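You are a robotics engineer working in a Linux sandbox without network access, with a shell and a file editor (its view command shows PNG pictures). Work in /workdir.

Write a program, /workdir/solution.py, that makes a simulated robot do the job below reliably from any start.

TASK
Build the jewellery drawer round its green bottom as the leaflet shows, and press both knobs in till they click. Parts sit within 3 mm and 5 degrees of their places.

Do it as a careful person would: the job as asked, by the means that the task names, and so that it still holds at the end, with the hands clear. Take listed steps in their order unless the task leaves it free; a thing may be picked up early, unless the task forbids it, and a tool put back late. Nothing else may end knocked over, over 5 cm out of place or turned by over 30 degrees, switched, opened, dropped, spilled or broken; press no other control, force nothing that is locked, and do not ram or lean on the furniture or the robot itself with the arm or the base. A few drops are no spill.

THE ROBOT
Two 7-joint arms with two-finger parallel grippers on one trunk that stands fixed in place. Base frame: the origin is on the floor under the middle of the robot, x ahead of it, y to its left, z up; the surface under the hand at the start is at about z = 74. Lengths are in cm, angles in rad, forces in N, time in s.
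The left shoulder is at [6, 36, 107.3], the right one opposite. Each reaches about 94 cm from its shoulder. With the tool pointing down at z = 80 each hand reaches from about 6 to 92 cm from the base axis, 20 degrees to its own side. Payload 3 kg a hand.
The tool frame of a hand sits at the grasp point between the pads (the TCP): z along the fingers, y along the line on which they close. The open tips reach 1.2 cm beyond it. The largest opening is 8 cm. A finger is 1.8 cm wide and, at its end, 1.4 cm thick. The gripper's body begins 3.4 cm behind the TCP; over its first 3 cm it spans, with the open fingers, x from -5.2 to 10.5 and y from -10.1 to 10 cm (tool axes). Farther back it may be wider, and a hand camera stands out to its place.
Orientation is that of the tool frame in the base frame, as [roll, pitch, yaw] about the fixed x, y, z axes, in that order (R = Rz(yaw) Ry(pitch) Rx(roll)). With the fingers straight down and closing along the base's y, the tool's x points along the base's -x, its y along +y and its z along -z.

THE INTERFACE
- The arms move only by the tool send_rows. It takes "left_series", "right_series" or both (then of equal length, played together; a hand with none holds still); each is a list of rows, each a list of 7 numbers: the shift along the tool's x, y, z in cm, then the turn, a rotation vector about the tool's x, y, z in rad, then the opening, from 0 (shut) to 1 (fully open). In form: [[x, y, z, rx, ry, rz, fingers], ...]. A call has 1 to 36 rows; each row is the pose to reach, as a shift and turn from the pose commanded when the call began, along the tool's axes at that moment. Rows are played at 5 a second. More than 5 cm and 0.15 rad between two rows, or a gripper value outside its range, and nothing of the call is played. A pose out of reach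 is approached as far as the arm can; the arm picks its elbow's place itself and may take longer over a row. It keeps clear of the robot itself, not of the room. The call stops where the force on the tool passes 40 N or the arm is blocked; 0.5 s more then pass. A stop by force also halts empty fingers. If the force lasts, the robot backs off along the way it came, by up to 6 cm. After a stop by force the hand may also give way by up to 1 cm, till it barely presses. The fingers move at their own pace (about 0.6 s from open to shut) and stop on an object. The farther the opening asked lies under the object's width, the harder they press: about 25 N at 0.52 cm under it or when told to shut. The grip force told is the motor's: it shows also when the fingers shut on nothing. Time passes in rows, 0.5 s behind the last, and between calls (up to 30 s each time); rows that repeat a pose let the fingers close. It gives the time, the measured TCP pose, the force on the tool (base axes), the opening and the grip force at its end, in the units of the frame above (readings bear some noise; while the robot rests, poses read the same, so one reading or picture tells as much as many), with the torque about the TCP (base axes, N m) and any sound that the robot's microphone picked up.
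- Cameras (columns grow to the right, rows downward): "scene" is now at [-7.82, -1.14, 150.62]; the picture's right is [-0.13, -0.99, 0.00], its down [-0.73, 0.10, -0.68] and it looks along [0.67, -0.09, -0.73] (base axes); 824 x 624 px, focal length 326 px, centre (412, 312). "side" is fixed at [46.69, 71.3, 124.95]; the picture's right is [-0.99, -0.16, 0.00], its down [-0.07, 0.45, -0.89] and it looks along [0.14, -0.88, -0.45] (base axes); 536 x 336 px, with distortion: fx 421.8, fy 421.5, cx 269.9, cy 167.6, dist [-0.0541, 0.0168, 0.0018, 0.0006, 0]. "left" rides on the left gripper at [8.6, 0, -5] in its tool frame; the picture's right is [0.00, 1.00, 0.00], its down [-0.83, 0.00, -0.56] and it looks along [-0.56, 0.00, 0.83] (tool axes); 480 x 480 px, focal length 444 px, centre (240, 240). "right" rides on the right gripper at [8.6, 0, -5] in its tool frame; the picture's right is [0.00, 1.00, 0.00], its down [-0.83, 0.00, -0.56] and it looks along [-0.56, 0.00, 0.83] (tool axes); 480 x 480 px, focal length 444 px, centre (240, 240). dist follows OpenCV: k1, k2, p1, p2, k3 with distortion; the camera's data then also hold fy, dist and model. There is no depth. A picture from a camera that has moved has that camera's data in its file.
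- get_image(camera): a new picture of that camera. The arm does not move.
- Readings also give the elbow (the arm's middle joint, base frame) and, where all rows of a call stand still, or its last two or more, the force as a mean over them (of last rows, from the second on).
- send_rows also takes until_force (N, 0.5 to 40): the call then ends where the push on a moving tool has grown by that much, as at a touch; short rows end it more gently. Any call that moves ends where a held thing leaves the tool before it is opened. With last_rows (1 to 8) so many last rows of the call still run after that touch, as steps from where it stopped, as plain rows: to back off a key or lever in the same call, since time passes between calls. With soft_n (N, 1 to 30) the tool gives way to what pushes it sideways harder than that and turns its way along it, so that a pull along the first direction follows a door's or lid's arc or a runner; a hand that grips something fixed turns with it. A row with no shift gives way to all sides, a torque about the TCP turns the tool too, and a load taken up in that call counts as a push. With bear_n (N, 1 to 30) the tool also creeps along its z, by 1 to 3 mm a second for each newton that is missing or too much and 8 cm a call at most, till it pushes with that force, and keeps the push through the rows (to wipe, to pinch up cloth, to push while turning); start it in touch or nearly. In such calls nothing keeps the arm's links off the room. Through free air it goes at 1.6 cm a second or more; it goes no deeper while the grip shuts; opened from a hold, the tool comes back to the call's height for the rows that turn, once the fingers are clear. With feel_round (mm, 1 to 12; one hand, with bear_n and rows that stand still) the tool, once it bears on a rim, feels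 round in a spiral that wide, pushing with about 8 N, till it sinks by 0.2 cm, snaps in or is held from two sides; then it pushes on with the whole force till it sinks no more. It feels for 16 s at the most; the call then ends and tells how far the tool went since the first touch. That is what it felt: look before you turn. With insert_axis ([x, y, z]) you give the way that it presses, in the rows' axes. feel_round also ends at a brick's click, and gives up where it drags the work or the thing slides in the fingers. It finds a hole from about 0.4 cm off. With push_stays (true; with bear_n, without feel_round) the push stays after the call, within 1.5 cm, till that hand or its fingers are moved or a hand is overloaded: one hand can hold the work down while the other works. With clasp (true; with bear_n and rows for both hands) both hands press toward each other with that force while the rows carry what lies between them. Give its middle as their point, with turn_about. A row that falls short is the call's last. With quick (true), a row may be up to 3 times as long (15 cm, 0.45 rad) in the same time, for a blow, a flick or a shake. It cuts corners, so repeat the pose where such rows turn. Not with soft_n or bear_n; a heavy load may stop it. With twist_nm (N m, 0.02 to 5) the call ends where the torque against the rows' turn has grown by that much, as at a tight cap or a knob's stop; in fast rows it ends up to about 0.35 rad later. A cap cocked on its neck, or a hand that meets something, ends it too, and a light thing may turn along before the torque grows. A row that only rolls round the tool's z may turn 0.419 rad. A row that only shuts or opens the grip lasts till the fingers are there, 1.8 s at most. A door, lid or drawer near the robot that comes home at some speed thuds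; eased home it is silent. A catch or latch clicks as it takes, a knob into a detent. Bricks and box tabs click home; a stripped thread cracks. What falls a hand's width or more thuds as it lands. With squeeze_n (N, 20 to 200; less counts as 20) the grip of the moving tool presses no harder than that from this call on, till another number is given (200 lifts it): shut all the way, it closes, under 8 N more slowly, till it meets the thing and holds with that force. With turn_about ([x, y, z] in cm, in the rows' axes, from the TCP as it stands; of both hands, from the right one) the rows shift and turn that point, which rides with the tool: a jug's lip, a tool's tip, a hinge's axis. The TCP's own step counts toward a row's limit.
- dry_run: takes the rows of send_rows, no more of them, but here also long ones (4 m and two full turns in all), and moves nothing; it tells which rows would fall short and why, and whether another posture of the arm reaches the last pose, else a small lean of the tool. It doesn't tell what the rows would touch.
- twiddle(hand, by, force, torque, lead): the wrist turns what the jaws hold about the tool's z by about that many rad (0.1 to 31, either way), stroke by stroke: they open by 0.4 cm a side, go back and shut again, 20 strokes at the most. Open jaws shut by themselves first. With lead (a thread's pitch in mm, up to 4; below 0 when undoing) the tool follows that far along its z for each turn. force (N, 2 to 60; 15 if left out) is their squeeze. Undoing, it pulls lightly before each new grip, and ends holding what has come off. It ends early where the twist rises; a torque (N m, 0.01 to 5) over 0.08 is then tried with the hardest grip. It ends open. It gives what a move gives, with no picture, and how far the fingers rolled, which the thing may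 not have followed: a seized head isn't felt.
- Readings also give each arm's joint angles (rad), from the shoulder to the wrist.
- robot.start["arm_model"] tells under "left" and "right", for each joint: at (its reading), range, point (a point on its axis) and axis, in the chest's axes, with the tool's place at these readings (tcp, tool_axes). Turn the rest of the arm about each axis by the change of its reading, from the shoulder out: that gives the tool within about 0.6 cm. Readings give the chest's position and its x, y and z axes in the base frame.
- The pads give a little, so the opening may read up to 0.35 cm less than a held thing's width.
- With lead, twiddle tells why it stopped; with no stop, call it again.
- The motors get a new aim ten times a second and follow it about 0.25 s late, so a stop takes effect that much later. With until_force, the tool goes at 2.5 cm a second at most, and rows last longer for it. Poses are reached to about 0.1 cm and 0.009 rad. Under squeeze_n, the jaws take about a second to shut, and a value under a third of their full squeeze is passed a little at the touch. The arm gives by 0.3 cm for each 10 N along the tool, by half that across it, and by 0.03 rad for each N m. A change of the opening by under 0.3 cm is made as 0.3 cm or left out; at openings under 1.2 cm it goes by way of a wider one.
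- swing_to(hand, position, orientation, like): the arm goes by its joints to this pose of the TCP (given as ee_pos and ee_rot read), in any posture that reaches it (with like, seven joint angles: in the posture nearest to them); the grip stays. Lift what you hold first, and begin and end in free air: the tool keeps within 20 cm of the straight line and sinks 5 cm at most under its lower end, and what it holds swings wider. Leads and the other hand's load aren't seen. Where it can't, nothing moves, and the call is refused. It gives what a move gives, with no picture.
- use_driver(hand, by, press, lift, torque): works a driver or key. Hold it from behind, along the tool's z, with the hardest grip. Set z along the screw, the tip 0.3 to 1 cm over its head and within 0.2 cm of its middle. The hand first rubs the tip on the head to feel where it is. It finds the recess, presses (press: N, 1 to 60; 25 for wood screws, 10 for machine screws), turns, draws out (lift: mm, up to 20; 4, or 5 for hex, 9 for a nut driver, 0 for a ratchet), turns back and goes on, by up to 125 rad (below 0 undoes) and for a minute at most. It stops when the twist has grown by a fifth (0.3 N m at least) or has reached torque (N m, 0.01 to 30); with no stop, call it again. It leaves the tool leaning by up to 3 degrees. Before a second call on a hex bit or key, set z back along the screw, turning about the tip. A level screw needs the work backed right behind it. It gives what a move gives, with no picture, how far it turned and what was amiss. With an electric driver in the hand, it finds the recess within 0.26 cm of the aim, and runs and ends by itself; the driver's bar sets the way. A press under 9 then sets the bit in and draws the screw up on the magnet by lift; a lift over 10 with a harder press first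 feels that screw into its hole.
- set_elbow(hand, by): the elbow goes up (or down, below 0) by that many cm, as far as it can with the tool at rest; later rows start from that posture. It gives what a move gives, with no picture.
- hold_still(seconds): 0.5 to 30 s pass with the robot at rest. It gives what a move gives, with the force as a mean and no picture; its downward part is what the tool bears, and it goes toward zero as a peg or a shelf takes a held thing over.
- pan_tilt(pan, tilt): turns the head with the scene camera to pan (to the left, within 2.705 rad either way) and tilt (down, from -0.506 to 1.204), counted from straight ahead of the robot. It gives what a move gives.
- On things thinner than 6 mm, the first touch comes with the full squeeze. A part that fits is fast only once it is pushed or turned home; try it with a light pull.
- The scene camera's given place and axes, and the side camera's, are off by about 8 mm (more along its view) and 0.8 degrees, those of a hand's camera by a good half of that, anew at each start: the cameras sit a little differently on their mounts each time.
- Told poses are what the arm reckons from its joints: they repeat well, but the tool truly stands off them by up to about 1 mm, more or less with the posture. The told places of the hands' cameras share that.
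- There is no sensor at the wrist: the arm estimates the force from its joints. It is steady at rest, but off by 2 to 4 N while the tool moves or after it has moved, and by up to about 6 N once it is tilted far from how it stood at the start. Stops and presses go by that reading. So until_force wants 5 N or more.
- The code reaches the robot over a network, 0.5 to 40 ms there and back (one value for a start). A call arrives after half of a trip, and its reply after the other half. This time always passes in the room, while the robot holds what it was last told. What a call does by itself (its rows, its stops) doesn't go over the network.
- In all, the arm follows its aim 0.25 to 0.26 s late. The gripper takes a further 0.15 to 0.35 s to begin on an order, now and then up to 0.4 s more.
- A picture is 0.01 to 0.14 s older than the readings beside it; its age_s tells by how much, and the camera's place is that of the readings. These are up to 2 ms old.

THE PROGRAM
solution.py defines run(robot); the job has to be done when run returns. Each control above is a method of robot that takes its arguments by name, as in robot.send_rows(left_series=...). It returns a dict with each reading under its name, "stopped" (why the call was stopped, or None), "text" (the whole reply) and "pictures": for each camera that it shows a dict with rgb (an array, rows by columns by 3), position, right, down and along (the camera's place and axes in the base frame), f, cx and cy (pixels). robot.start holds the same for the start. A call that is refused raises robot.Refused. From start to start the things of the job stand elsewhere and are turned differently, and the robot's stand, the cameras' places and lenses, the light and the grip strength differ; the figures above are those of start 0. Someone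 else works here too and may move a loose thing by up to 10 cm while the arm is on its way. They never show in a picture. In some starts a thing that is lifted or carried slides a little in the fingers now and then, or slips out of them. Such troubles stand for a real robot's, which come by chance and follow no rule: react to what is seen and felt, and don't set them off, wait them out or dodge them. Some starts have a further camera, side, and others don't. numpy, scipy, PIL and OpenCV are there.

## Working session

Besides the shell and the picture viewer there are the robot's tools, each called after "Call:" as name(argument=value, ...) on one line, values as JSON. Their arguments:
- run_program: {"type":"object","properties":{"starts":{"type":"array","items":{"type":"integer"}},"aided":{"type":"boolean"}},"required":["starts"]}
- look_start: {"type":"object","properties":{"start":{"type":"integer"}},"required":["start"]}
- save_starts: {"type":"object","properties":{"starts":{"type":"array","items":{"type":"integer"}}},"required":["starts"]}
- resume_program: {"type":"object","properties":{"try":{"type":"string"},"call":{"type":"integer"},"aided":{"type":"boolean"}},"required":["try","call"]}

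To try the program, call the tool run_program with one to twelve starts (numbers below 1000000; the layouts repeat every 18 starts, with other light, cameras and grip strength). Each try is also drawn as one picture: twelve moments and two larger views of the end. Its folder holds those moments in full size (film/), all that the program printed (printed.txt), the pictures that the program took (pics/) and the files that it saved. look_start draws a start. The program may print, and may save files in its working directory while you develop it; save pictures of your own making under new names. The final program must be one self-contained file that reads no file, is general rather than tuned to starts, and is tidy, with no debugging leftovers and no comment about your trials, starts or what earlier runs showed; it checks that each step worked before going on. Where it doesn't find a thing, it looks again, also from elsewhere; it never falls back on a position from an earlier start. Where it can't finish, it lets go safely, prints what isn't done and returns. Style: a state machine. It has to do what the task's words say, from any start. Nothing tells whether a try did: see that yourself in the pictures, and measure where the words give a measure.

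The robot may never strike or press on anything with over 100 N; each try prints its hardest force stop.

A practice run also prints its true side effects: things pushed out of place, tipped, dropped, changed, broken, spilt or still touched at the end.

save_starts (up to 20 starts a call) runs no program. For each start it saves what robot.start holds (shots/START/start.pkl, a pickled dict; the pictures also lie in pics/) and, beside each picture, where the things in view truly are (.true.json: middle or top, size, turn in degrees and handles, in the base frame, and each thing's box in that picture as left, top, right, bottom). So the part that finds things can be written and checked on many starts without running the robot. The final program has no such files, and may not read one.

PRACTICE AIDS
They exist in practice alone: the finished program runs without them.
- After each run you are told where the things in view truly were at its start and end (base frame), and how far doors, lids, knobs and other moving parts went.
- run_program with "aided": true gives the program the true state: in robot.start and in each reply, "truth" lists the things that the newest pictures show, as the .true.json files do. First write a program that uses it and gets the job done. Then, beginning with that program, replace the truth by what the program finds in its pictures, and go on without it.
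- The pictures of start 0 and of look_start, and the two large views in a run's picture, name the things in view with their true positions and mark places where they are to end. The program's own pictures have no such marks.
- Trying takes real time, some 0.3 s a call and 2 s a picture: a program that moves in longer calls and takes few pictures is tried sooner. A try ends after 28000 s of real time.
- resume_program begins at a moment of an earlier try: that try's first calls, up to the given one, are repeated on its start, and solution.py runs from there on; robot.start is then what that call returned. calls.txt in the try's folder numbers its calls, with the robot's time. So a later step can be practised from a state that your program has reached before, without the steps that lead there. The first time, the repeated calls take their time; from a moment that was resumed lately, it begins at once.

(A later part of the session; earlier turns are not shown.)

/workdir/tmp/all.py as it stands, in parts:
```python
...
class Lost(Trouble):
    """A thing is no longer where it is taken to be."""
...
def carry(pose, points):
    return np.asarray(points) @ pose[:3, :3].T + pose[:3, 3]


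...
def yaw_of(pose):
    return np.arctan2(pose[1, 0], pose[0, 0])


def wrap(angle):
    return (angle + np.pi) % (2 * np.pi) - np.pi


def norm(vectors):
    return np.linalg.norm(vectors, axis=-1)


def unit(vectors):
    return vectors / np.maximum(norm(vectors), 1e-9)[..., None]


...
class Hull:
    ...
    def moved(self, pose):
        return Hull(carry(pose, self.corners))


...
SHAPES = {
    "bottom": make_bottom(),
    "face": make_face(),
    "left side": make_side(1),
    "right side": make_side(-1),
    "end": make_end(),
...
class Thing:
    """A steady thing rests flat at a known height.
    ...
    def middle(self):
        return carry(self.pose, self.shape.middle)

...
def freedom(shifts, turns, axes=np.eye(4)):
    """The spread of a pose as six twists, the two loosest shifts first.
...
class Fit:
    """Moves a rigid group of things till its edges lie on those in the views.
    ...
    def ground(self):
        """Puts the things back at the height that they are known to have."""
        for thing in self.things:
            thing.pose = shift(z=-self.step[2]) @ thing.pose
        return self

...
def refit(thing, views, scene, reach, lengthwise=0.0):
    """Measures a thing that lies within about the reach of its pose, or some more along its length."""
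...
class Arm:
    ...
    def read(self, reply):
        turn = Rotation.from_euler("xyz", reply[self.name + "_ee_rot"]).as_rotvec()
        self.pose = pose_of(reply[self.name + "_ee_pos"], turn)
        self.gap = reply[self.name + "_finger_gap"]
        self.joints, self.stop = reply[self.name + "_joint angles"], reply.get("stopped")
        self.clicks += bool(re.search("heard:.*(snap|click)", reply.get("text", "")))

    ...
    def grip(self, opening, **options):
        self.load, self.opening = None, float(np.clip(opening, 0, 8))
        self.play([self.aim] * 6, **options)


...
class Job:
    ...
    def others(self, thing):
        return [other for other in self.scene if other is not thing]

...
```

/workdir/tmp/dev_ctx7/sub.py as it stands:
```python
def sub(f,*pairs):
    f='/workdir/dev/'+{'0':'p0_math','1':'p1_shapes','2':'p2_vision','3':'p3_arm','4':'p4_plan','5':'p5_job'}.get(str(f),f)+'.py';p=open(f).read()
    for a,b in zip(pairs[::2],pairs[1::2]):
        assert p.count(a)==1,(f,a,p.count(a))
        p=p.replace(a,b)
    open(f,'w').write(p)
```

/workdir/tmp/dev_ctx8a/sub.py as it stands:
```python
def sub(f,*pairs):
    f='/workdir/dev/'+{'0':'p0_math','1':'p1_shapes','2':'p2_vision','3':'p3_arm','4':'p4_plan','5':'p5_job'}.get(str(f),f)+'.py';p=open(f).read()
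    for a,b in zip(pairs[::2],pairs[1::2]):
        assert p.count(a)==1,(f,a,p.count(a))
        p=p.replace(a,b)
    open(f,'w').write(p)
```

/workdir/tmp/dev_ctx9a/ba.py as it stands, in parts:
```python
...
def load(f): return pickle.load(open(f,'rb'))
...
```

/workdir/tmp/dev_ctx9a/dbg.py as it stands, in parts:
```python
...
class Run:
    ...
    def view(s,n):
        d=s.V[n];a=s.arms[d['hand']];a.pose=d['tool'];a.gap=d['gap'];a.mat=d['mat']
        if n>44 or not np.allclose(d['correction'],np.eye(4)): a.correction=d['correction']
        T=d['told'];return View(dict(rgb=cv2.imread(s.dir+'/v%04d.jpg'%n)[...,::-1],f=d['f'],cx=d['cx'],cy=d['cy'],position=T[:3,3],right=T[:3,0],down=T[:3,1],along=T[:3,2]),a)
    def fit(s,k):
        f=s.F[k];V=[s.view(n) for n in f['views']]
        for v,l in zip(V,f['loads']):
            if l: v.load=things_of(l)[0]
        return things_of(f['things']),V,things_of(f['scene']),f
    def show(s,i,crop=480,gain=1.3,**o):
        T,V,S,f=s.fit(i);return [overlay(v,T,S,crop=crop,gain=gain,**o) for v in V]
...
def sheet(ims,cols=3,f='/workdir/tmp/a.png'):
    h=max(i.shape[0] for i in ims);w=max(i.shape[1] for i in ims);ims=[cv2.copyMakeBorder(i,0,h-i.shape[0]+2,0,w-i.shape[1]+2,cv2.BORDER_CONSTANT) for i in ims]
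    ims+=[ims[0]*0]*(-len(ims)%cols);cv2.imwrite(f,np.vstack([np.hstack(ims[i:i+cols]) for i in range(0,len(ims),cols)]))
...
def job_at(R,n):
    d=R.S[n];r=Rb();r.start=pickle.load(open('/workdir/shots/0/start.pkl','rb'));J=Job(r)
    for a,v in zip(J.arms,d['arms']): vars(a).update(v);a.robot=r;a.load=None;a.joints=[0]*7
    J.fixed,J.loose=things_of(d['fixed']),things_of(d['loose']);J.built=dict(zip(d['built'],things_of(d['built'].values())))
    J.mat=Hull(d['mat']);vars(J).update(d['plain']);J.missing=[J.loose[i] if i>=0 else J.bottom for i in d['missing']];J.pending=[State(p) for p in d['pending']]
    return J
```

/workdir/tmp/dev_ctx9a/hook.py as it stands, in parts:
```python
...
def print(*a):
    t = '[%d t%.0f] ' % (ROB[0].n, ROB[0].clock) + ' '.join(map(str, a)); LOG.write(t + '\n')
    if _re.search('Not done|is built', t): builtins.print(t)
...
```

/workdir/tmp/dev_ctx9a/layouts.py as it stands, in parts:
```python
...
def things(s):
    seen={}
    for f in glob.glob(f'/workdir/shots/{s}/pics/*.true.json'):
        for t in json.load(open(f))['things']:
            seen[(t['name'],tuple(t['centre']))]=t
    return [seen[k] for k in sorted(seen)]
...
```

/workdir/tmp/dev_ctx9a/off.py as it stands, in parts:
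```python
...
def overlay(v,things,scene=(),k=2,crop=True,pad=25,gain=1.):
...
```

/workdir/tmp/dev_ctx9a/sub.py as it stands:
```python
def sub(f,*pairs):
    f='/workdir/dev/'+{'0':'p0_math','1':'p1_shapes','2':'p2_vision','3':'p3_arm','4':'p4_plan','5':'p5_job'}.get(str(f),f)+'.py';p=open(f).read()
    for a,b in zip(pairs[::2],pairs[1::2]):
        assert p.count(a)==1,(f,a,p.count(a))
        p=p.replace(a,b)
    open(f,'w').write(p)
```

View /workdir/tmp/a.png

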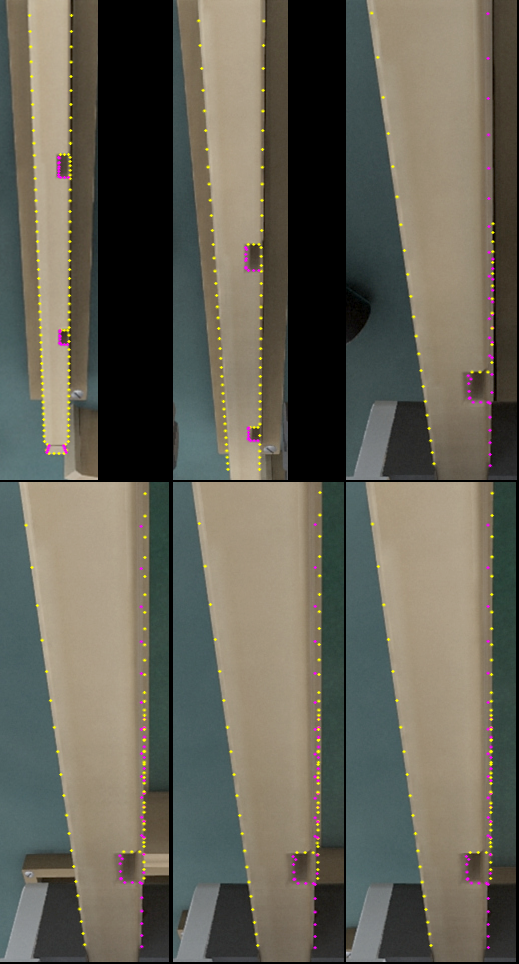

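```bash
cd /workdir && export OMP_NUM_THREADS=1 OPENBLAS_NUM_THREADS=1 && cat dev/hook.py 2>/dev/null | head -120 || ls dev
```

```text
# ---- dev hook
import pickle, base64, time as _time, re as _re, traceback, builtins
np.set_printoptions(precision=3, suppress=True, linewidth=170)
class Logged:
    def __init__(s, r): s.r = r; s.start = r.start; s.Refused = r.Refused; s.n = RESUME['n'] if RESUME else 0; s.truth = {}; s.clock = 0
    def __getattr__(s, name):
        f = getattr(s.r, name)
        def call(**k):
            try: out = f(**k)
            except s.Refused as e: LOG.write('  REFUSED %s %s\n' % (name, e)); raise
            s.n += 1; s.clock = out.get('clock', s.clock)
            if name == 'get_image': s.truth = out.get('truth') or []
            elif name == 'dry_run':
                if 'short' in out['text']: LOG.write('  #%d dry %s\n' % (s.n, out['text'][:200].replace('\n', ' ')))
            else:
                h = 'left' if 'left_series' in k or k.get('hand') == 'left' else 'right'
                rows = k.get(h + '_series', []); q = out.get(h + '_joint angles', [0] * 7)
                snd = ' '.join(l[:90] for l in out['text'].split('\n') if _re.search('heard|out of reach', l))
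                LOG.write('  #%d t%.0f %s n%d %s p%s F%s gap%.2f %s %s%s\n' % (s.n, s.clock, h[0], len(rows), ' '.join('%s=%s' % (a[:5], b) for a, b in k.items() if 'series' not in a),
                    np.round(out.get(h + '_ee_pos', 0), 2), np.round(out.get(h + '_ft_force', 0), 0), out.get(h + '_finger_gap', 0), _re.sub(r' \(\w+ hand\)', '', (out['stopped'] or '').replace('the force on the tool changed by as much as was asked', 'TOUCH').split('; the commanded')[0]), snd, ' FLIP %s' % q if abs(q[2]) > 1.1 else '')); LOG.flush()
            return out
        return call
LOG = open('log.txt', 'w'); ROB = [None]
def print(*a):
    t = '[%d t%.0f] ' % (ROB[0].n, ROB[0].clock) + ' '.join(map(str, a)); LOG.write(t + '\n')
    if _re.search('Not done|is built', t): builtins.print(t)
_fit = Fit.__init__; FITS = []; STATE = ['']
def _dump_things(ts): return [(t.kind, t.pose, [h.corners for h in t.shape.solids] if t.kind in ('rack', 'hand') else None, t.steady) for t in ts]
def _load_things(ds): return [Thing(k, p, None if c is None else Shape([Hull(h) for h in c]), st) for k, p, c, st in ds]
_view = View.__init__
def _v(s, picture, arm):
    _view(s, picture, arm); s.n = ROB[0].n
    VIEWS[s.n] = dict(tool=s.tool, told=s.told, gap=arm.gap, hand=arm.name, f=s.focal, cx=picture['cx'], cy=picture['cy'], truth=ROB[0].truth, correction=arm.correction, mat=arm.mat, state=STATE[0])
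    cv2.imwrite('v%04d.jpg' % s.n, s.rgb[..., ::-1], [cv2.IMWRITE_JPEG_QUALITY, 98, cv2.IMWRITE_JPEG_SAMPLING_FACTOR, cv2.IMWRITE_JPEG_SAMPLING_FACTOR_444])
View.__init__ = _v; VIEWS = {}
def _f(s, things, views, spread, scene=()):
    _fit(s, things, views, spread, scene)
    if STATE[0] in ('survey', 'search'): return
    d = s.step
    LOG.write('  fit%d %s %s sup %.2f/%.2f n %d %s %s\n' % (len(FITS), things[0].kind if len(things) < 2 else len(things), [v.n for v in views][:3], s.support, s.weakest, s.count, d[:3].round(2), d[3:].round(3)))
    FITS.append(dict(things=_dump_things(things), start=s.start, views=[v.n for v in views], spread=spread, loads=[_dump_things([v.load]) if v.load is not v.fingers else None for v in views],
                     scene=_dump_things([t for t in scene if t not in things]), state=STATE[0]))
Fit.__init__ = _f
def snapshot(J, state):
    return pickle.loads(pickle.dumps(dict(n=ROB[0].n, state=state, fixed=_dump_things(J.fixed), loose=_dump_things(J.loose), built=dict(zip(J.built, _dump_things(J.built.values()))), mat=J.mat.corners,
                missing=[J.loose.index(t) if t in J.loose else -1 for t in J.missing], pending=[p.value for p in J.pending],
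                plain={k: v for k, v in vars(J).items() if k in ('site', 'clicked', 'approved', 'proud', 'overviews')},
                arms=[{k: v for k, v in vars(a).items() if k not in ('robot', 'load')} for a in J.arms])))
def restore(robot, d):
    J = Job.__new__(Job); A = Arm.__init__
    Arm.__init__ = lambda s, r, n: None
    J.__init__(robot); Arm.__init__ = A
    for a, v in zip(J.arms, d['arms']): vars(a).update(v); a.robot = robot; a.load = None; a.joints = robot.start[a.name + '_joint angles']
    J.fixed, J.loose = _load_things(d['fixed']), _load_things(d['loose']); J.built = dict(zip(d['built'], _load_things(d['built'].values())))
    J.mat = Hull(d['mat']); vars(J).update(d['plain']); J.missing = [J.loose[i] if i >= 0 else J.bottom for i in d['missing']]; J.pending = [State(p) for p in d['pending']]
    return J
HOOKS = []
def run(robot):
    robot = ROB[0] = Logged(robot); SN = {}
    J = restore(robot, RESUME) if RESUME else Job(robot)
    def wrap_state(name):
        f = getattr(Job, name)
        def g(s):
            STATE[0] = name; m = J.move
            LOG.write('== %s #%d %s\n' % (name, robot.n, (m.thing.kind, m.arm.name, m.seat.step and m.seat.step.name, 'lean %.2f' % np.arccos(-m.grip.on(m.thing)[2, 2].clip(-1, 1)), 'width %.1f open %.1f' % (m.grip.width, m.grip.opening), '' if m.grip.square else 'skew') if name == 'pick' else ''))
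            if name in ('plan', 'search', 'check') and not J.holder:
                SN[robot.n] = snapshot(J, name)
                if STOP and name == 'plan' and J.step and J.step.name == STOP: return State.DONE
            try:
                for h in HOOKS:
                    r = h(J, name)
                    if r: return r
                return f(s)
            except Trouble: raise
            except Exception: print(traceback.format_exc()); raise
        setattr(Job, name, g)
    for st in State:
        if st is not State.DONE: wrap_state(st.value)
    try: J.run(State(RESUME['state']) if RESUME else State.SURVEY)
    finally:
        pickle.dump(dict(views=VIEWS, fits=FITS, snaps=SN), open('debug.pkl', 'wb')); print('calls', robot.n, 'cpu %.0f' % _time.process_time()); LOG.close()
```

```bash
cd /workdir && export OMP_NUM_THREADS=1 OPENBLAS_NUM_THREADS=1 && cat > tmp/g1.py <<'E'
exec(open('/workdir/dev/dbg.py').read())
import os,collections
N={'face':'drawer face','end':'drawer end','roll':'ring roll','pillow':'watch pillow','cover':'small cover','pull':'drawer pull'}
D=collections.defaultdict(list)
for d in sorted(glob.glob('/workdir/runs/02[3-6]_*')):
    if not os.path.exists(d+'/debug.pkl'): continue
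    try: R=Run(os.path.basename(d))
    except Exception as e: continue
    F=R.F
    for k in range(1,len(F)):
        f,g=F[k],F[k-1]
        if f['state']=='pick' and len(f['views'])==1 and g['state']=='pick' and len(g['views'])==2 and f['things'][0][3]:
            kind,pose=f['things'][0][:2];n=f['views'][0];v=R.V[n]
            if abs(v['tool'][2,2])<0.9 or pose[2,2]<0.95: continue
            mid=SHAPES[kind].middle
            a,b=carry(f['start'][0],mid),carry(pose,mid)
            ts=[t for t in v['truth'] if 'centre' in t and (N.get(kind,kind) in t['name'] or kind in t['name'])]
            if not ts: continue
            t=min(ts,key=lambda t:norm(np.array(t['centre'])-a));c=np.array(t['centre'])
            if norm(c-a)>0.8: continue
            x=unit(v['tool'][:3,0]*[1,1,0])
            D[kind].append(((a-c)@x,(b-c)@x,(b-a)@x,os.path.basename(d),k))
for kind,L in D.items():
    A=np.array([l[:3] for l in L]);print(kind,len(L),'pre %.3f+-%.3f  grasp %.3f+-%.3f  diff %.3f+-%.3f'%tuple(np.c_[A.mean(0),A.std(0)].ravel()),'max',abs(A).max(0).round(2),[ (l[3][:11],round(l[0],2),round(l[1],2)) for l in L if abs(l[2])>0.12])
E
python3 tmp/g1.py
```

```text
face 33 pre 0.011+-0.059  grasp 0.020+-0.057  diff 0.009+-0.014 max [0.13 0.14 0.05] []
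end 35 pre 0.020+-0.047  grasp 0.091+-0.055  diff 0.071+-0.033 max [0.13 0.24 0.22] [('026_start80', np.float64(0.02), np.float64(0.24))]
long divider 33 pre 0.012+-0.049  grasp 0.081+-0.053  diff 0.069+-0.023 max [0.11 0.2  0.1 ] []
short divider 69 pre 0.035+-0.132  grasp 0.055+-0.073  diff 0.020+-0.085 max [0.43 0.39 0.21] [('023_start52', np.float64(0.25), np.float64(0.08)), ('023_start54', np.float64(0.25), np.float64(0.08)), ('023_start54', np.float64(0.25), np.float64(0.08)), ('025_start61', np.float64(0.24), np.float64(0.1)), ('025_start64', np.float64(0.38), np.float64(0.23)), ('026_start69', np.float64(0.27), np.float64(0.1)), ('026_start73', np.float64(0.28), np.float64(0.13)), ('026_start75', np.float64(0.33), np.float64(0.18)), ('026_start75', np.float64(0.37), np.float64(0.2)), ('026_start79', np.float64(0.33), np.float64(0.11)), ('026_start81', np.float64(0.3), np.float64(0.13))]
roll 106 pre -0.011+-0.056  grasp 0.003+-0.061  diff 0.014+-0.024 max [0.13 0.17 0.11] []
pillow 39 pre -0.099+-0.054  grasp -0.082+-0.050  diff 0.017+-0.030 max [0.25 0.22 0.15] [('023_start62', np.float64(-0.17), np.float64(-0.02))]
cover 78 pre -0.014+-0.051  grasp -0.025+-0.052  diff -0.012+-0.023 max [0.16 0.13 0.08] []
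pull 73 pre 0.003+-0.060  grasp 0.009+-0.059  diff 0.006+-0.034 max [0.17 0.21 0.14] [('025_start66', np.float64(-0.11), np.float64(0.03))]
```

```bash
cd /workdir && export OMP_NUM_THREADS=1 OPENBLAS_NUM_THREADS=1 && cat > tmp/g2.py <<'E'
exec(open('/workdir/dev/dbg.py').read())
ims=[]
for run in ('026_start75','026_start79'):
    R=Run(run)
    print({t['name'] for v in R.V.values() for t in v['truth']})
    J=job_at(R,min(k for k in R.S if k>40));print([(t.middle.round(2)) for t in J.loose if t.kind=='short divider'])
    for k,f in enumerate(R.F):
        if f['state']=='pick' and f['things'][0][0]=='short divider' and len(f['views'])==2:
            for j in (k-1,k,k+1):
                T,V,S,g=R.fit(j);n=g['views'][-1]
                print(j,n,carry(g['start'][0],T[0].shape.middle).round(2),T[0].middle.round(2),[t['centre'] for t in R.V[n]['truth'] if 'short' in t['name']],V[0].tool[:3,0].round(1))
            if len(ims)<6: ims+=R.show(k,crop=0)+R.show(k+1,crop=0) if False else [overlay(v,R.fit(j)[0],R.fit(j)[2],gain=1.3) for j in (k,k+1) for v in R.fit(j)[1]]
sheet(ims,3)
E
python3 tmp/g2.py; grep -n "def overlay" -A22 dev/off.py
```

```text
{'drawer face', 'drawer end', 'small cover', 'watch pillow', 'short divider', 'drawer pull', 'ring roll', 'long divider', 'drawer side', 'lined drawer bottom'}
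[array([68.27, 23.06, 75.55]), array([68.28, 18.86, 75.55])]
176 298 [68.28 18.86 75.55] [67.95 18.82 75.48] [[68.3, 23.0, 75.6], [68.3, 18.8, 75.6]] [-1.  0. -0.]
177 300 [67.95 18.82 75.55] [67.97 18.81 75.45] [[68.3, 23.0, 75.6], [68.3, 18.8, 75.6]] [-1.  0. -0.]
178 306 [67.97 18.83 75.55] [68.12 18.81 75.61] [[68.3, 23.0, 75.6], [68.3, 18.8, 75.6]] [-1. -0.  0.]
360 340 [68.27 23.06 75.55] [67.93 23.02 75.47] [[68.3, 23.0, 75.6], [66.6, -0.9, 75.7]] [-1. -0. -0.]
361 342 [67.93 23.02 75.55] [67.93 23.01 75.4 ] [[68.3, 23.0, 75.6], [66.6, -0.9, 75.7]] [-1. -0. -0.]
362 346 [67.93 23.02 75.55] [68.1  23.03 75.62] [[68.3, 23.0, 75.6], [66.6, -0.9, 75.7]] [-1. -0.  0.]
{'drawer face', 'drawer end', 'small cover', 'watch pillow', 'short divider', 'drawer pull', 'ring roll', 'long divider', 'drawer side', 'lined drawer bottom'}
[array([63.25, 18.01, 75.55]), array([63.25, 13.8 , 75.55])]
319 323 [63.25 13.8  75.55] [62.97 13.8  75.46] [[63.3, 18.0, 75.6], [63.3, 13.8, 75.6]] [-1.  0. -0.]
320 325 [62.97 13.8  75.55] [62.97 13.8  75.43] [[63.3, 18.0, 75.6], [63.3, 13.8, 75.6]] [-1.  0. -0.]
321 329 [62.97 13.85 75.55] [63.19 13.84 75.62] [[63.3, 18.0, 75.6], [63.3, 13.9, 75.6]] [-1.  0.  0.]
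473 360 [63.25 18.01 75.55] [63.25 18.01 75.42] [[63.3, 18.0, 75.6], [61.0, -6.5, 75.7]] [-1.  0.  0.]
474 362 [63.25 18.01 75.55] [63.25 18.01 75.41] [[63.3, 18.0, 75.6], [61.0, -6.5, 75.7]] [-1.  0.  0.]
475 367 [63.25 17.97 75.55] [63.15 17.98 75.54] [[63.3, 18.0, 75.6], [61.0, -6.5, 75.7]] [-1. -0.  0.]
40:def overlay(v,things,scene=(),k=2,crop=True,pad=25,gain=1.):
41-    tr=v.outline(things,scene);P,r=tr[:,:3],tr[:,12]>0;px=v.project(P)[0]
42-    im=(255*(v.rgb[...,::-1]/255.)**(1/gain)).astype(np.uint8)
43-    x0=y0=0
44-    if crop and len(px):
45-        x0,y0=np.maximum(px.min(0)-pad,0).astype(int);x1,y1=(px.max(0)+pad).astype(int);im=im[y0:y1,x0:x1]
46-        if crop is not True: k=crop/max(im.shape[:2])
47-    im=cv2.resize(im,None,fx=k,fy=k,interpolation=cv2.INTER_CUBIC)
48-    for p,q in zip(px,r): cv2.circle(im,tuple(np.rint(((p-[x0,y0]+.5)*k-.5)*8).astype(int)),7,(0,255,255) if q else (255,0,255),-1,cv2.LINE_AA,3)
49-    return im
50-A3={n:FA(n) for n in('left','right')}
51-for n,x in pickle.load(open('/workdir/dev/cal3.pkl','rb')).items(): A3[n].correction=pose_of(x[:3],x[3:6])
52-def v3(name,hand=None):
53-    d=pickle.load(open(glob.glob(f'/workdir/runs/00[3456]_start3/{name}.pkl')[0],'rb'));return mkview(d,A3[d.get('hand',hand)])
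54-def plan_view(J,extra=(),k=7):
55-    im=np.full((int(80*k),int(110*k),3),255,np.uint8)
56-    f=lambda p:np.rint(np.c_[(55-p[:,1])*k,(105-p[:,0])*k]).astype(np.int32)
57-    for t in [*J.scene,*extra]:
58-        for so in t.shape.solids: cv2.polylines(im,[cv2.convexHull(f(carry(t.pose,so.corners)))],True,(0,0,0) if t not in extra else (0,0,255),1,cv2.LINE_AA)
59-    cv2.polylines(im,[cv2.convexHull(f(J.mat.corners))],True,(0,160,0),1)
60-    for y in(36,-36): cv2.circle(im,tuple(f(np.array([[6,y]]))[0].tolist()),int(80*k),(255,200,200),1)
61-    return im
```

View /workdir/tmp/a.png

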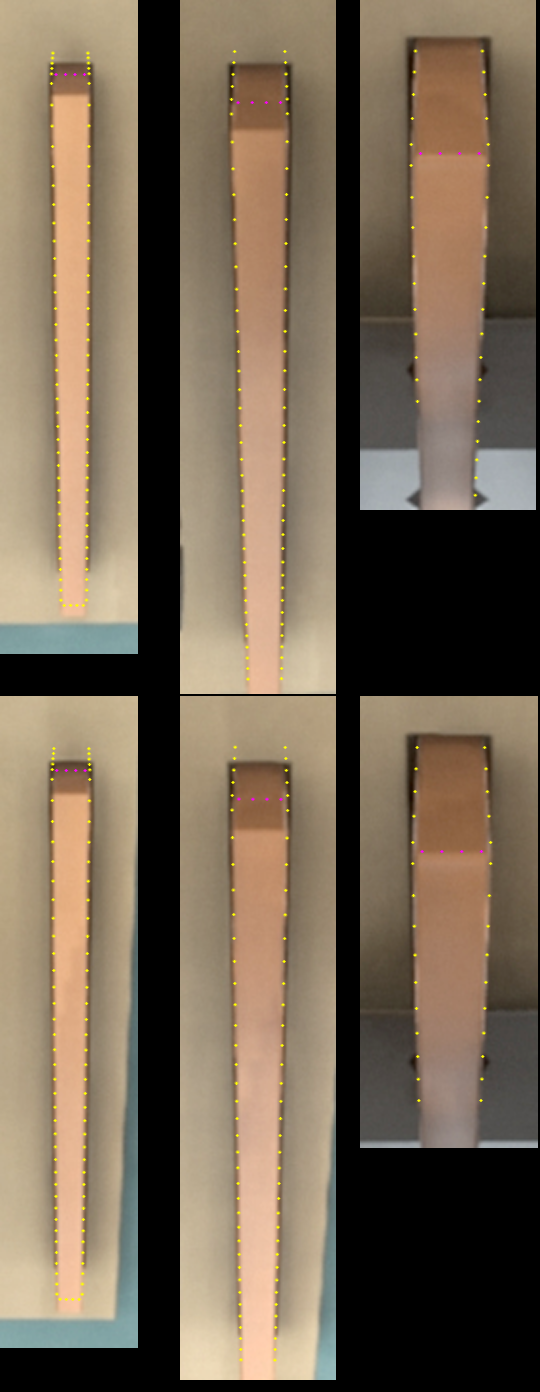

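```bash
cd /workdir && export OMP_NUM_THREADS=1 OPENBLAS_NUM_THREADS=1 && cat > tmp/g3.py <<'E'
exec(open('/workdir/dev/dbg.py').read())
import os,collections
N={'face':'drawer face','end':'drawer end','roll':'ring roll','pillow':'watch pillow','cover':'small cover','pull':'drawer pull','left side':'drawer side','right side':'drawer side'}
D=[]
for d in sorted(glob.glob('/workdir/runs/02[3-6]_*'))[int(sys.argv[1])::2]:
    if not os.path.exists(d+'/debug.pkl'): continue
    try: R=Run(os.path.basename(d))
    except Exception as e: continue
    F=R.F
    for k in range(2,len(F)):
        f,g,h=F[k],F[k-1],F[k-2]
        if f['state']=='pick' and len(f['views'])==1 and g['state']=='pick' and len(g['views'])==2 and len(h['views'])==1 and f['things'][0][3]:
            kind,pose=f['things'][0][:2];n=f['views'][0];v=R.V[n]
            if abs(v['tool'][2,2])<0.9 or pose[2,2]<0.95: continue
            mid=SHAPES[kind].middle
            a=carry(f['start'][0],mid)
            ts=[t for t in v['truth'] if 'centre' in t and (N.get(kind,kind) in t['name'] or kind in t['name'])]
            if not ts: continue
            t=min(ts,key=lambda t:norm(np.array(t['centre'])-a));c=np.array(t['centre'])
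            if norm(c-a)>0.8: continue
            x=unit(v['tool'][:3,0]*[1,1,0])
            T,V,S,_=R.fit(k-1);row=dict(kind=kind,run=os.path.basename(d),k=k,start=(carry(h['start'][0],mid)-c)@x,grasp=(carry(pose,mid)-c)@x)
            for name,reach in (('wide',0.25),('narrow',0.08)):
                th=Thing(kind,h['start'][0]);f1=refit(th,V[:1],S,reach);e1=(th.middle-c)@x;f2=refit(th,V,S,0.08)
                row[name]=(e1,f1.support,f1.weakest,(th.middle-c)@x,f2.support,f2.weakest,th.pose)
            D.append(row)
pickle.dump(D,open('/workdir/tmp/g3_%s.pkl'%sys.argv[1],'wb'))
E
python3 tmp/g3.py 0 & python3 tmp/g3.py 1; wait
cat > tmp/g4.py <<'E'
import pickle,numpy as np,collections
np.set_printoptions(precision=2,suppress=True,linewidth=200)
D=sum([pickle.load(open('/workdir/tmp/g3_%d.pkl'%i,'rb')) for i in (0,1)],[])
for kind in dict.fromkeys(r['kind'] for r in D):
    L=[r for r in D if r['kind']==kind]
    A=np.array([(r['start'],r['wide'][3],r['narrow'][3],r['grasp']) for r in L])
    print(kind,len(L),'start/wide/narrow/grasp mean',A.mean(0),'sd',A.std(0),'max',abs(A).max(0))
    for r in L:
        if np.abs(r['wide'][6]-r['narrow'][6])[:3,3].max()>0.05: print('   ',r['run'][:11],round(r['start'],2),np.array(r['wide'][:6]),np.array(r['narrow'][:6]))
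E
python3 tmp/g4.py
```

```text
face 33 start/wide/narrow/grasp mean [0.01 0.01 0.01 0.02] sd [0.05 0.06 0.06 0.06] max [0.09 0.14 0.14 0.14]
left side 34 start/wide/narrow/grasp mean [-0.01  0.03  0.03  0.05] sd [0.04 0.04 0.04 0.04] max [0.11 0.12 0.13 0.13]
right side 34 start/wide/narrow/grasp mean [-0.01  0.02  0.02  0.04] sd [0.05 0.03 0.03 0.04] max [0.11 0.1  0.09 0.12]
end 35 start/wide/narrow/grasp mean [-0.    0.02  0.02  0.09] sd [0.04 0.05 0.05 0.06] max [0.1  0.13 0.12 0.24]
long divider 33 start/wide/narrow/grasp mean [-0.    0.01  0.01  0.08] sd [0.05 0.05 0.05 0.05] max [0.13 0.11 0.11 0.2 ]
short divider 69 start/wide/narrow/grasp mean [-0.01  0.03 -0.02  0.06] sd [0.05 0.12 0.04 0.07] max [0.13 0.37 0.09 0.39]
    025_start61 0.01 [0.25 0.85 0.56 0.24 0.82 0.45] [-0.03  0.85  0.67 -0.05  0.87  0.78]
    025_start64 -0.01 [0.37 0.58 0.5  0.37 0.62 0.33] [0.04 0.61 0.6  0.05 0.69 0.68]
    026_start73 0.02 [0.27 0.58 0.57 0.28 0.54 0.36] [-0.01  0.57  0.58  0.    0.55  0.54]
    026_start75 0.01 [0.34 0.75 0.41 0.33 0.74 0.33] [ 0.02  0.83  0.63 -0.    0.81  0.75]
    026_start75 0.03 [0.37 0.75 0.52 0.36 0.74 0.41] [0.03 0.82 0.64 0.01 0.83 0.74]
    026_start79 0.05 [0.33 0.77 0.63 0.33 0.78 0.49] [-0.01  0.83  0.66 -0.04  0.85  0.73]
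    026_start81 0.01 [0.31 0.79 0.61 0.3  0.77 0.45] [ 0.    0.84  0.68 -0.02  0.84  0.74]
    023_start52 -0.13 [0.26 0.56 0.56 0.25 0.55 0.51] [-0.09  0.59  0.58 -0.09  0.59  0.59]
    023_start54 -0.02 [0.25 0.84 0.57 0.25 0.81 0.46] [-0.05  0.84  0.7  -0.06  0.84  0.7 ]
    023_start54 0.02 [0.25 0.84 0.55 0.25 0.8  0.42] [-0.03  0.83  0.74 -0.04  0.82  0.68]
    026_start69 -0.07 [0.28 0.81 0.51 0.27 0.75 0.43] [-0.06  0.81  0.64 -0.07  0.79  0.74]
roll 106 start/wide/narrow/grasp mean [ 0.   -0.01 -0.01  0.  ] sd [0.06 0.06 0.06 0.06] max [0.15 0.13 0.13 0.17]
pillow 39 start/wide/narrow/grasp mean [-0.03 -0.1  -0.1  -0.08] sd [0.09 0.05 0.05 0.05] max [0.36 0.25 0.25 0.22]
    026_start69 0.12 [-0.03  0.74  0.74 -0.03  0.6   0.48] [-0.03  0.74  0.74 -0.08  0.59  0.43]
cover 78 start/wide/narrow/grasp mean [-0.   -0.01 -0.01 -0.03] sd [0.06 0.05 0.05 0.05] max [0.17 0.16 0.16 0.13]
pull 73 start/wide/narrow/grasp mean [-0.01  0.    0.    0.01] sd [0.06 0.06 0.06 0.06] max [0.16 0.17 0.17 0.21]
```

```bash
cd /workdir && export OMP_NUM_THREADS=1 OPENBLAS_NUM_THREADS=1 && cat > tmp/e.py <<'E'
import sys; sys.path.insert(0,'/workdir/dev')
from sub import sub
sub(5,'''        """Measures a resting thing anew, and makes sure that it is there."""
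        start, lenience = thing.pose, 0.85 ** len(thing.failures)
        fit = refit(thing, views, self.scene, reach)
        if fit.support < 0.42 * lenience or (thing.steady and fit.weakest < 0.25 * lenience):
            thing.pose = start
            raise Lost(thing, "is not where it was")
''','''        """Measures a resting thing anew, and makes sure that it is there; in doubt it has hardly moved."""
        fits = {way: refit(replace(thing), views, self.others(thing), way) for way in {0.08, reach}}
        fit = fits[max(fits, key=lambda way: fits[way].support + 0.3 * fits[way].weakest + 0.02 * (way < reach))]
        lenience = 0.85 ** len(thing.failures)
        if fit.support < 0.42 * lenience or (thing.steady and fit.weakest < 0.25 * lenience):
            raise Lost(thing, "is not where it was")
        thing.pose = fit.things[0].pose
''')
sub(3,'''        fit = Fit([thing], [view], freedom((0.08, 0.04, 0.05), (0.002, 0.003, 0.002), view.tool), scene)
        if thing.steady and grip.square:
            fit.ground()
''','''        unmoved = thing.steady and grip.square
        lengthwise = 0.005 if unmoved and self.size > 10 else 0.08
        fit = Fit([thing], [view], freedom((lengthwise, 0.04, 0.05), (0.002, 0.003, 0.002), view.tool), scene)
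        if unmoved:
            fit.ground()
''')
E
python3 tmp/e.py
cat > tmp/g5.py <<'E'
exec(open('/workdir/dev/dbg.py').read())
import os,collections
N={'face':'drawer face','end':'drawer end','roll':'ring roll','pillow':'watch pillow','cover':'small cover','pull':'drawer pull','left side':'drawer side','right side':'drawer side'}
D=collections.defaultdict(list)
for d in sorted(glob.glob('/workdir/runs/02[56]_*')):
    if not os.path.exists(d+'/debug.pkl'): continue
    try: R=Run(os.path.basename(d))
    except Exception as e: continue
    F=R.F
    for k in range(1,len(F)):
        f,g=F[k],F[k-1]
        if f['state']=='pick' and len(f['views'])==1 and g['state']=='pick' and len(g['views'])==2 and f['things'][0][3]:
            kind,pose=f['things'][0][:2];n=f['views'][0];v=R.V[n]
            if abs(v['tool'][2,2])<0.9 or pose[2,2]<0.95 or SHAPES[kind].size.max()<10: continue
            mid=SHAPES[kind].middle
            a,b=carry(f['start'][0],mid),carry(pose,mid)
            ts=[t for t in v['truth'] if 'centre' in t and (N.get(kind,kind) in t['name'] or kind in t['name'])]
            if not ts: continue
            t=min(ts,key=lambda t:norm(np.array(t['centre'])-a));c=np.array(t['centre'])
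            if norm(c-a)>0.8: continue
            T,V,S,_=R.fit(k);th=Thing(kind,f['start'][0])
            Fit([th],V,freedom((0.005,0.04,0.05),(0.002,0.003,0.002),V[0].tool),S)
            A=v['tool'][:3,:3]
            D[kind].append([*((a-c)@A)[:2],*((b-c)@A)[:2],*((th.middle-c)@A)[:2],wrap(yaw_of(th.pose)-yaw_of(pose))*10])
for kind,L in D.items():
    A=np.array(L);print(kind,len(L),A.mean(0),A.std(0))
E
python3 tmp/g5.py
```

```text
face 23 [ 0.016 -0.009  0.024 -0.005  0.017 -0.005  0.   ] [0.054 0.042 0.051 0.042 0.054 0.042 0.001]
left side 24 [0.025 0.018 0.05  0.022 0.026 0.021 0.   ] [0.04  0.039 0.037 0.04  0.04  0.04  0.001]
right side 23 [ 0.02   0.001  0.042  0.015  0.021  0.016 -0.   ] [0.033 0.041 0.038 0.045 0.033 0.045 0.001]
end 24 [ 0.022 -0.003  0.092  0.004  0.023  0.004  0.   ] [0.046 0.045 0.059 0.048 0.046 0.046 0.003]
long divider 23 [ 0.018 -0.008  0.086 -0.007  0.019 -0.007  0.   ] [0.042 0.045 0.047 0.052 0.042 0.052 0.002]
short divider 49 [0.029 0.005 0.052 0.01  0.029 0.01  0.   ] [0.132 0.037 0.067 0.041 0.131 0.04  0.002]
```

```bash
cd /workdir && export OMP_NUM_THREADS=1 OPENBLAS_NUM_THREADS=1 && cat dev/score.py; python3 dev/score.py 026 | cut -c1-260; cat dev/stats.py; python3 dev/stats.py 026 | cut -c1-200
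```

```text
import sys,glob,pickle,re,numpy as np
def score(d):
    D=pickle.load(open(d+'/debug.pkl','rb'));L=open(d+'/log.txt').read()
    last={}
    for n in sorted(D['views']):
        T=D['views'][n]['truth']
        if sum(t['name'] in('drawer side','drawer face','drawer end','lined drawer bottom') for t in T)>=4: last=T
    out=''
    if last:
        b=[t for t in last if t['name']=='lined drawer bottom'][0];a=np.radians(b['yaw']);a=a if np.sin(a)<0 else a+np.pi
        R=np.array([[np.cos(a),np.sin(a),0],[-np.sin(a),np.cos(a),0],[0,0,1]])
        P={'drawer face':[(0,-6.7,2.5)],'drawer end':[(0,6.4,2.5)],'drawer side':[(-9.8,.7,2.5),(9.8,.7,2.5)],'long divider':[(0,0,1.75)],'short divider':[(-3.2,0,1.75),(3.2,0,1.75)],'ring roll':[(-6.4,v,1.85) for v in(-1.25,-3.1,-4.95)],'watch pillow':[(6.4,-3.1,2.3)],'small cover':[(0,-3.1,2.9),(0,3.1,2.9)],'drawer pull':[(-5.8,-8,2.9),(5.8,-8,2.9)],'ebony knob':[(0,-3.1,3.75),(0,3.1,3.75)]}
        E=[]
        for t in last:
            if t['name'] in P:
                p=R@(np.array(t['centre'])-[*b['centre'][:2],74]);e=min(np.linalg.norm(p-q) for q in P[t['name']]);dy=(t['yaw']-b['yaw']+90)%180-90
                E.append((e,t['name'],t['tilt'],0 if 'knob' in t['name'] else dy))
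        out='%d parts seen, worst %.2f %s tilt %d yaw %d'%(len(E),*max(E)[:2],max(e[2] for e in E),max(abs(e[3]) for e in E))
    print(d.split('/')[-1],out,'snaps',L.count('heard: snap'))
    for l in L.split('\n'):
        m=re.search(r'FLAW (.*): off \[(.*)\] turned (.*) support (.*) free (.*) rise (.*) proud',l)
        if m:
            if max(map(abs,map(float,m[2].split())))<.17 and float(m[4])>.45 and float(m[5])-float(m[4])<.12: continue
            print('   ',l[:170])
        elif l.startswith('['): print('   ',l[:170])
        elif 'Error' in l or 'File "' in l or 'REFUSED' in l: print('   ',l[:170])
    if ' FLIP' in L: print('    FLIP x',L.count(' FLIP'))
for p in sys.argv[1:]:
    for d in sorted(glob.glob(f'/workdir/runs/{p}*/debug.pkl')): score(d[:-10])
026_start69 15 parts seen, worst 0.21 small cover tilt 2 yaw 1 snaps 2
      FLAW end: off [-0.09 -0.   -0.  ] turned -0.004 support 0.67 free 0.81 rise -0.06 proud None
      FLAW right divider: off [ 0.01  0.06 -0.  ] turned -0.002 support 0.69 free 0.92 rise 0.06 proud None
      FLAW middle roll: off [ 0.   -0.19 -0.  ] turned 0.001 support 0.62 free 0.65 rise 0.15 proud None
    [758 t939] pick: the knob is not where it was
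    [776 t957] found the knob at [ 64.1 -31.6  74.7]
    [813 t1009] pick: the knob is not where it was
    [908 t1138] found the knob at [ 58.4 -50.1  74.9]
      FLAW left pull: off [-0.02 -0.18 -0.  ] turned 0.006 support 0.65 free 0.73 rise -0.19 proud 0.09998451653623874
      FLAW right pull: off [ 0.01 -0.17 -0.  ] turned 0.012 support 0.80 free 0.84 rise 0.00 proud 0.08998425948468025
    [1119 t1430] The drawer is built and both knobs have clicked.
    [1119 t1430] calls 1119 cpu 84
    FLIP x 7
026_start71 15 parts seen, worst 0.17 short divider tilt 2 yaw 1 snaps 2
    [183 t255] the right side has moved 1.08 cm in the fingers
    [454 t572] pick: the roll is not in the fingers, which have shut to 0.0 cm
    [473 t591] found the roll at [ 79.1 -27.5  75.4]
    [644 t811] the knob is caught 0.50 cm over its seat
    [774 t989] set_down: the pull has slipped out of the fingers
    [792 t1004] found the pull at [46.7 36.3 76.1]
    [866 t1109] The drawer is built and both knobs have clicked.
    [866 t1109] calls 866 cpu 70
026_start72 15 parts seen, worst 0.22 drawer pull tilt 2 yaw 1 snaps 2
    [129 t225] pick: the face is not where it was
    [147 t241] found the face at [ 55.4 -11.3  76.5]
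    [727 t946] the knob has moved 0.27 cm in the fingers
    [731 t950] the knob is caught 0.91 cm over its seat
    [738 t957] the knob is caught 0.92 cm over its seat
    [769 t994] the knob is caught 0.40 cm over its seat
    [866 t1134] The drawer is built and both knobs have clicked.
    [866 t1134] calls 866 cpu 70
    FLIP x 1
026_start73 15 parts seen, worst 0.16 watch pillow tilt 2 yaw 0 snaps 2
    [169 t253] the left side has moved 0.32 cm in the fingers
    [171 t255] the left side has moved 0.23 cm in the fingers
    [648 t829] the knob has moved 0.22 cm in the fingers
    [736 t946] the pull is caught 3.97 cm over its seat
    [826 t1075] The drawer is built and both knobs have clicked.
    [826 t1075] calls 826 cpu 72
026_start74 15 parts seen, worst 0.26 ring roll tilt 2 yaw 1 snaps 2
    [46 t60] survey: a leaflet is not in sight
    [171 t248] the left side has moved 0.38 cm in the fingers
    [171 t248] the left side is caught 0.26 cm over its seat
    [267 t358] the end has moved 0.96 cm in the fingers
    [267 t358] the end is caught 3.31 cm over its seat
    [313 t409] the long divider has moved 0.21 cm in the fingers
    [403 t513] the short divider has moved 0.27 cm in the fingers
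    [403 t513] the short divider is caught 3.34 cm over its seat
    [600 t760] approach: the cover has slipped out of the fingers
    [619 t777] found the cover at [ 66.1 -25.4  74.5]
    [637 t801] approach: the cover has slipped out of the fingers
    [655 t816] found the cover at [ 66.2 -16.4  74.5]
      FLAW front knob: off [-0.01 -0.18 -0.  ] turned -0.003 support 0.72 free 0.73 rise 0.05 proud None
    [983 t1257] The drawer is built and both knobs have clicked.
    [983 t1257] calls 983 cpu 81
026_start75 15 parts seen, worst 0.19 short divider tilt 2 yaw 0 snaps 2
    [182 t259] the right side has moved 0.61 cm in the fingers
    [423 t541] approach: the roll has slipped out of the fingers
    [442 t559] found the roll at [ 68.5 -31.2  75.4]
    [622 t788] align: the knob has slipped out of the fingers
    [663 t835] found the knob at [ 64.4 -44.   74.7]
    [810 t1034] the pull has moved 0.30 cm in the fingers
    [878 t1139] The drawer is built and both knobs have clicked.
    [878 t1139] calls 878 cpu 74
026_start76 15 parts seen, worst 0.21 long divider tilt 2 yaw 0 snaps 2
      FLAW middle roll: off [-0.01 -0.14 -0.  ] turned 0.001 support 0.64 free 0.80 rise 0.33 proud None
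    [445 t538] the middle roll stands high
      FLAW back knob: off [-0.17 -0.04 -0.  ] turned 0.007 support 0.76 free 0.75 rise -0.07 proud None
    [808 t1032] The drawer is built and both knobs have clicked.
    [808 t1032] calls 808 cpu 64
026_start77 15 parts seen, worst 0.24 small cover tilt 2 yaw 1 snaps 2
    [368 t455] the short divider has moved 0.48 cm in the fingers
    [688 t881] align: the knob has slipped out of the fingers
    [695 t888] search: the left arm did not get there: out of reach
    [718 t912] found the knob at [ 57.1 -23.5  75.5]
    [791 t1019] the knob is caught 0.52 cm over its seat
    [802 t1028] the knob is caught 0.49 cm over its seat
    [844 t1081] the pull is caught 4.18 cm over its seat
    [850 t1086] the pull is caught 4.19 cm over its seat
    [920 t1184] The drawer is built and both knobs have clicked.
    [920 t1184] calls 920 cpu 73
    FLIP x 6
026_start78 15 parts seen, worst 24.20 drawer pull tilt 0 yaw 32 snaps 1
      FLAW right divider: off [ 0.01  0.06 -0.  ] turned 0.002 support 0.65 free 0.92 rise -0.08 proud None
      FLAW front roll: off [-0.1  -0.04 -0.  ] turned -0.002 support 0.44 free 0.57 rise 0.58 proud None
    [447 t561] the front roll stands high
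    [1221 t1502] Not done: back knob, left pull, right pull
    [1221 t1502] calls 1221 cpu 74
026_start79 15 parts seen, worst 0.15 long divider tilt 2 yaw 0 snaps 2
    [51 t99] pick: the roll is not where it was
    [70 t116] found the roll at [52.1 -4.8 75.4]
    [830 t1063] The drawer is built and both knobs have clicked.
    [830 t1063] calls 830 cpu 69
026_start80 15 parts seen, worst 0.23 small cover tilt 2 yaw 0 snaps 2
    [241 t332] the end has moved 0.20 cm in the fingers
    [241 t332] the end is caught 3.93 cm over its seat
    [251 t342] the end has moved 0.97 cm in the fingers
    [251 t342] the end is caught 3.36 cm over its seat
    [265 t356] the end has moved 0.67 cm in the fingers
    [265 t356] the end is caught 3.28 cm over its seat
    [279 t370] the end is caught 3.78 cm over its seat
    [293 t383] the end has moved 0.60 cm in the fingers
    [293 t383] the end is caught 3.26 cm over its seat
    [303 t393] the end has moved 0.92 cm in the fingers
    [303 t393] the end is caught 4.34 cm over its seat
    [304 t395] back_out: the end does not go in
      FLAW left side: off [-0.35 -0.01 -0.  ] turned 0.047 support 0.69 free 0.74 rise 0.02 proud None
    [325 t420] the left side sits askew
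      FLAW front roll: off [-0.05 -0.04 -0.  ] turned 0.004 support 0.46 free 0.70 rise 0.61 proud None
    [587 t745] the front roll stands high
      FLAW front roll: off [-0.05 -0.06 -0.  ] turned 0.007 support 0.53 free 0.69 rise -0.14 proud 0.0
    [666 t864] pick: the cover is not free for the fingers
    [685 t884] found the cover at [ 61.7 -19.7  74.5]
      FLAW left pull: off [ 0.   -0.21 -0.  ] turned 0.024 support 0.76 free 0.77 rise -0.11 proud 0.0
      FLAW right pull: off [ 0.02 -0.17 -0.  ] turned 0.011 support 0.89 free 0.86 rise -0.02 proud 0.0
    [965 t1265] The drawer is built and both knobs have clicked.
    [965 t1265] calls 965 cpu 85
026_start81 15 parts seen, worst 0.27 small cover tilt 2 yaw 1 snaps 2
    [180 t243] the right side has moved 0.57 cm in the fingers
    [499 t619] pick: the cover is not free for the fingers
    [520 t644] found the cover at [ 43.2 -34.2  74.5]
    [574 t716] the cover has moved 0.18 cm in the fingers
    [801 t1027] The drawer is built and both knobs have clicked.
    [801 t1027] calls 801 cpu 66
    FLIP x 3
import sys,glob,pickle,numpy as np,collections
np.set_printoptions(precision=2,suppress=True,linewidth=200)
P={'drawer face':[(0,-6.7,2.5)],'drawer end':[(0,6.4,2.5)],'drawer side':[(-9.8,.7,2.5),(9.8,.7,2.5)],'long divider':[(0,0,1.75)],'short divider':[(-3.2,0,1.75),(3.2,0,1.75)],'ring roll':[(-6.4,v,1.85) for v in(-1.25,-3.1,-4.95)],'watch pillow':[(6.4,-3.1,2.3)],'small cover':[(0,-3.1,2.9),(0,3.1,2.9)],'drawer pull':[(-5.8,-8,2.9),(5.8,-8,2.9)],'ebony knob':[(0,-3.1,3.75),(0,3.1,3.75)]}
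E=collections.defaultdict(list);TL=collections.defaultdict(list)
for p in sys.argv[1:]:
  for d in sorted(glob.glob(f'/workdir/runs/{p}*')):
    if 'is built' not in open(d+'/log.txt').read(): continue
    D=pickle.load(open(d+'/debug.pkl','rb'));T=D['views'][max(D['views'])]['truth']
    if not T: continue
    b=[t for t in T if t['name']=='lined drawer bottom'][0]
    f=[t for t in T if t['name'] in P and 'knob' not in t['name']]
    a=np.radians(b['yaw']+np.mean([(t['yaw']-b['yaw']+90)%180-90 for t in f if 'drawer' in t['name'] or 'div' in t['name']]));a=a if np.sin(a)<0 else a+np.pi
    R=np.array([[np.cos(a),np.sin(a),0],[-np.sin(a),np.cos(a),0],[0,0,1]])
    for t in T:
        if t['name'] in P:
            q=R@(np.array(t['centre'])-[*b['centre'][:2],74]);k=int(np.argmin([np.linalg.norm(q-x) for x in P[t['name']]]));E[t['name'],k].append(q-P[t['name']][k]);TL[t['name'],k].append(t['tilt'])
for k in sorted(E): e=np.array(E[k]);print('%-18s'%(k[0]+str(k[1])),len(e),'mean',e.mean(0),'sd',e.std(0),'max %.2f'%np.linalg.norm(e,axis=1).max(),'tilt',max(TL[k]))
drawer end0        11 mean [-0.04  0.08  0.  ] sd [0.07 0.06 0.  ] max 0.21 tilt 1
drawer face0       11 mean [-0.03  0.03  0.  ] sd [0.06 0.04 0.  ] max 0.15 tilt 0
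drawer pull0       11 mean [-0.01 -0.04  0.  ] sd [0.05 0.04 0.  ] max 0.12 tilt 2
drawer pull1       11 mean [-0.02 -0.03  0.  ] sd [0.06 0.03 0.  ] max 0.16 tilt 2
drawer side0       11 mean [-0.04  0.08  0.  ] sd [0.05 0.06 0.  ] max 0.21 tilt 0
drawer side1       11 mean [0.01 0.06 0.  ] sd [0.06 0.05 0.  ] max 0.18 tilt 0
long divider0      11 mean [-0.05  0.09 -0.05] sd [0.05 0.05 0.  ] max 0.21 tilt 0
ring roll0         11 mean [-0.04  0.07  0.05] sd [0.05 0.07 0.  ] max 0.24 tilt 0
ring roll1         11 mean [-0.05  0.08  0.05] sd [0.06 0.07 0.  ] max 0.21 tilt 0
ring roll2         11 mean [-0.05  0.06  0.05] sd [0.06 0.06 0.  ] max 0.26 tilt 0
short divider0     11 mean [-0.05  0.12 -0.05] sd [0.05 0.06 0.  ] max 0.22 tilt 0
short divider1     11 mean [-0.03  0.08 -0.05] sd [0.07 0.03 0.  ] max 0.16 tilt 0
small cover0       11 mean [-0.05  0.04  0.  ] sd [0.07 0.07 0.  ] max 0.20 tilt 0
small cover1       11 mean [-0.08  0.12  0.  ] sd [0.09 0.05 0.  ] max 0.25 tilt 0
watch pillow0      11 mean [ 0.01  0.02 -0.  ] sd [0.06 0.05 0.  ] max 0.16 tilt 0
```

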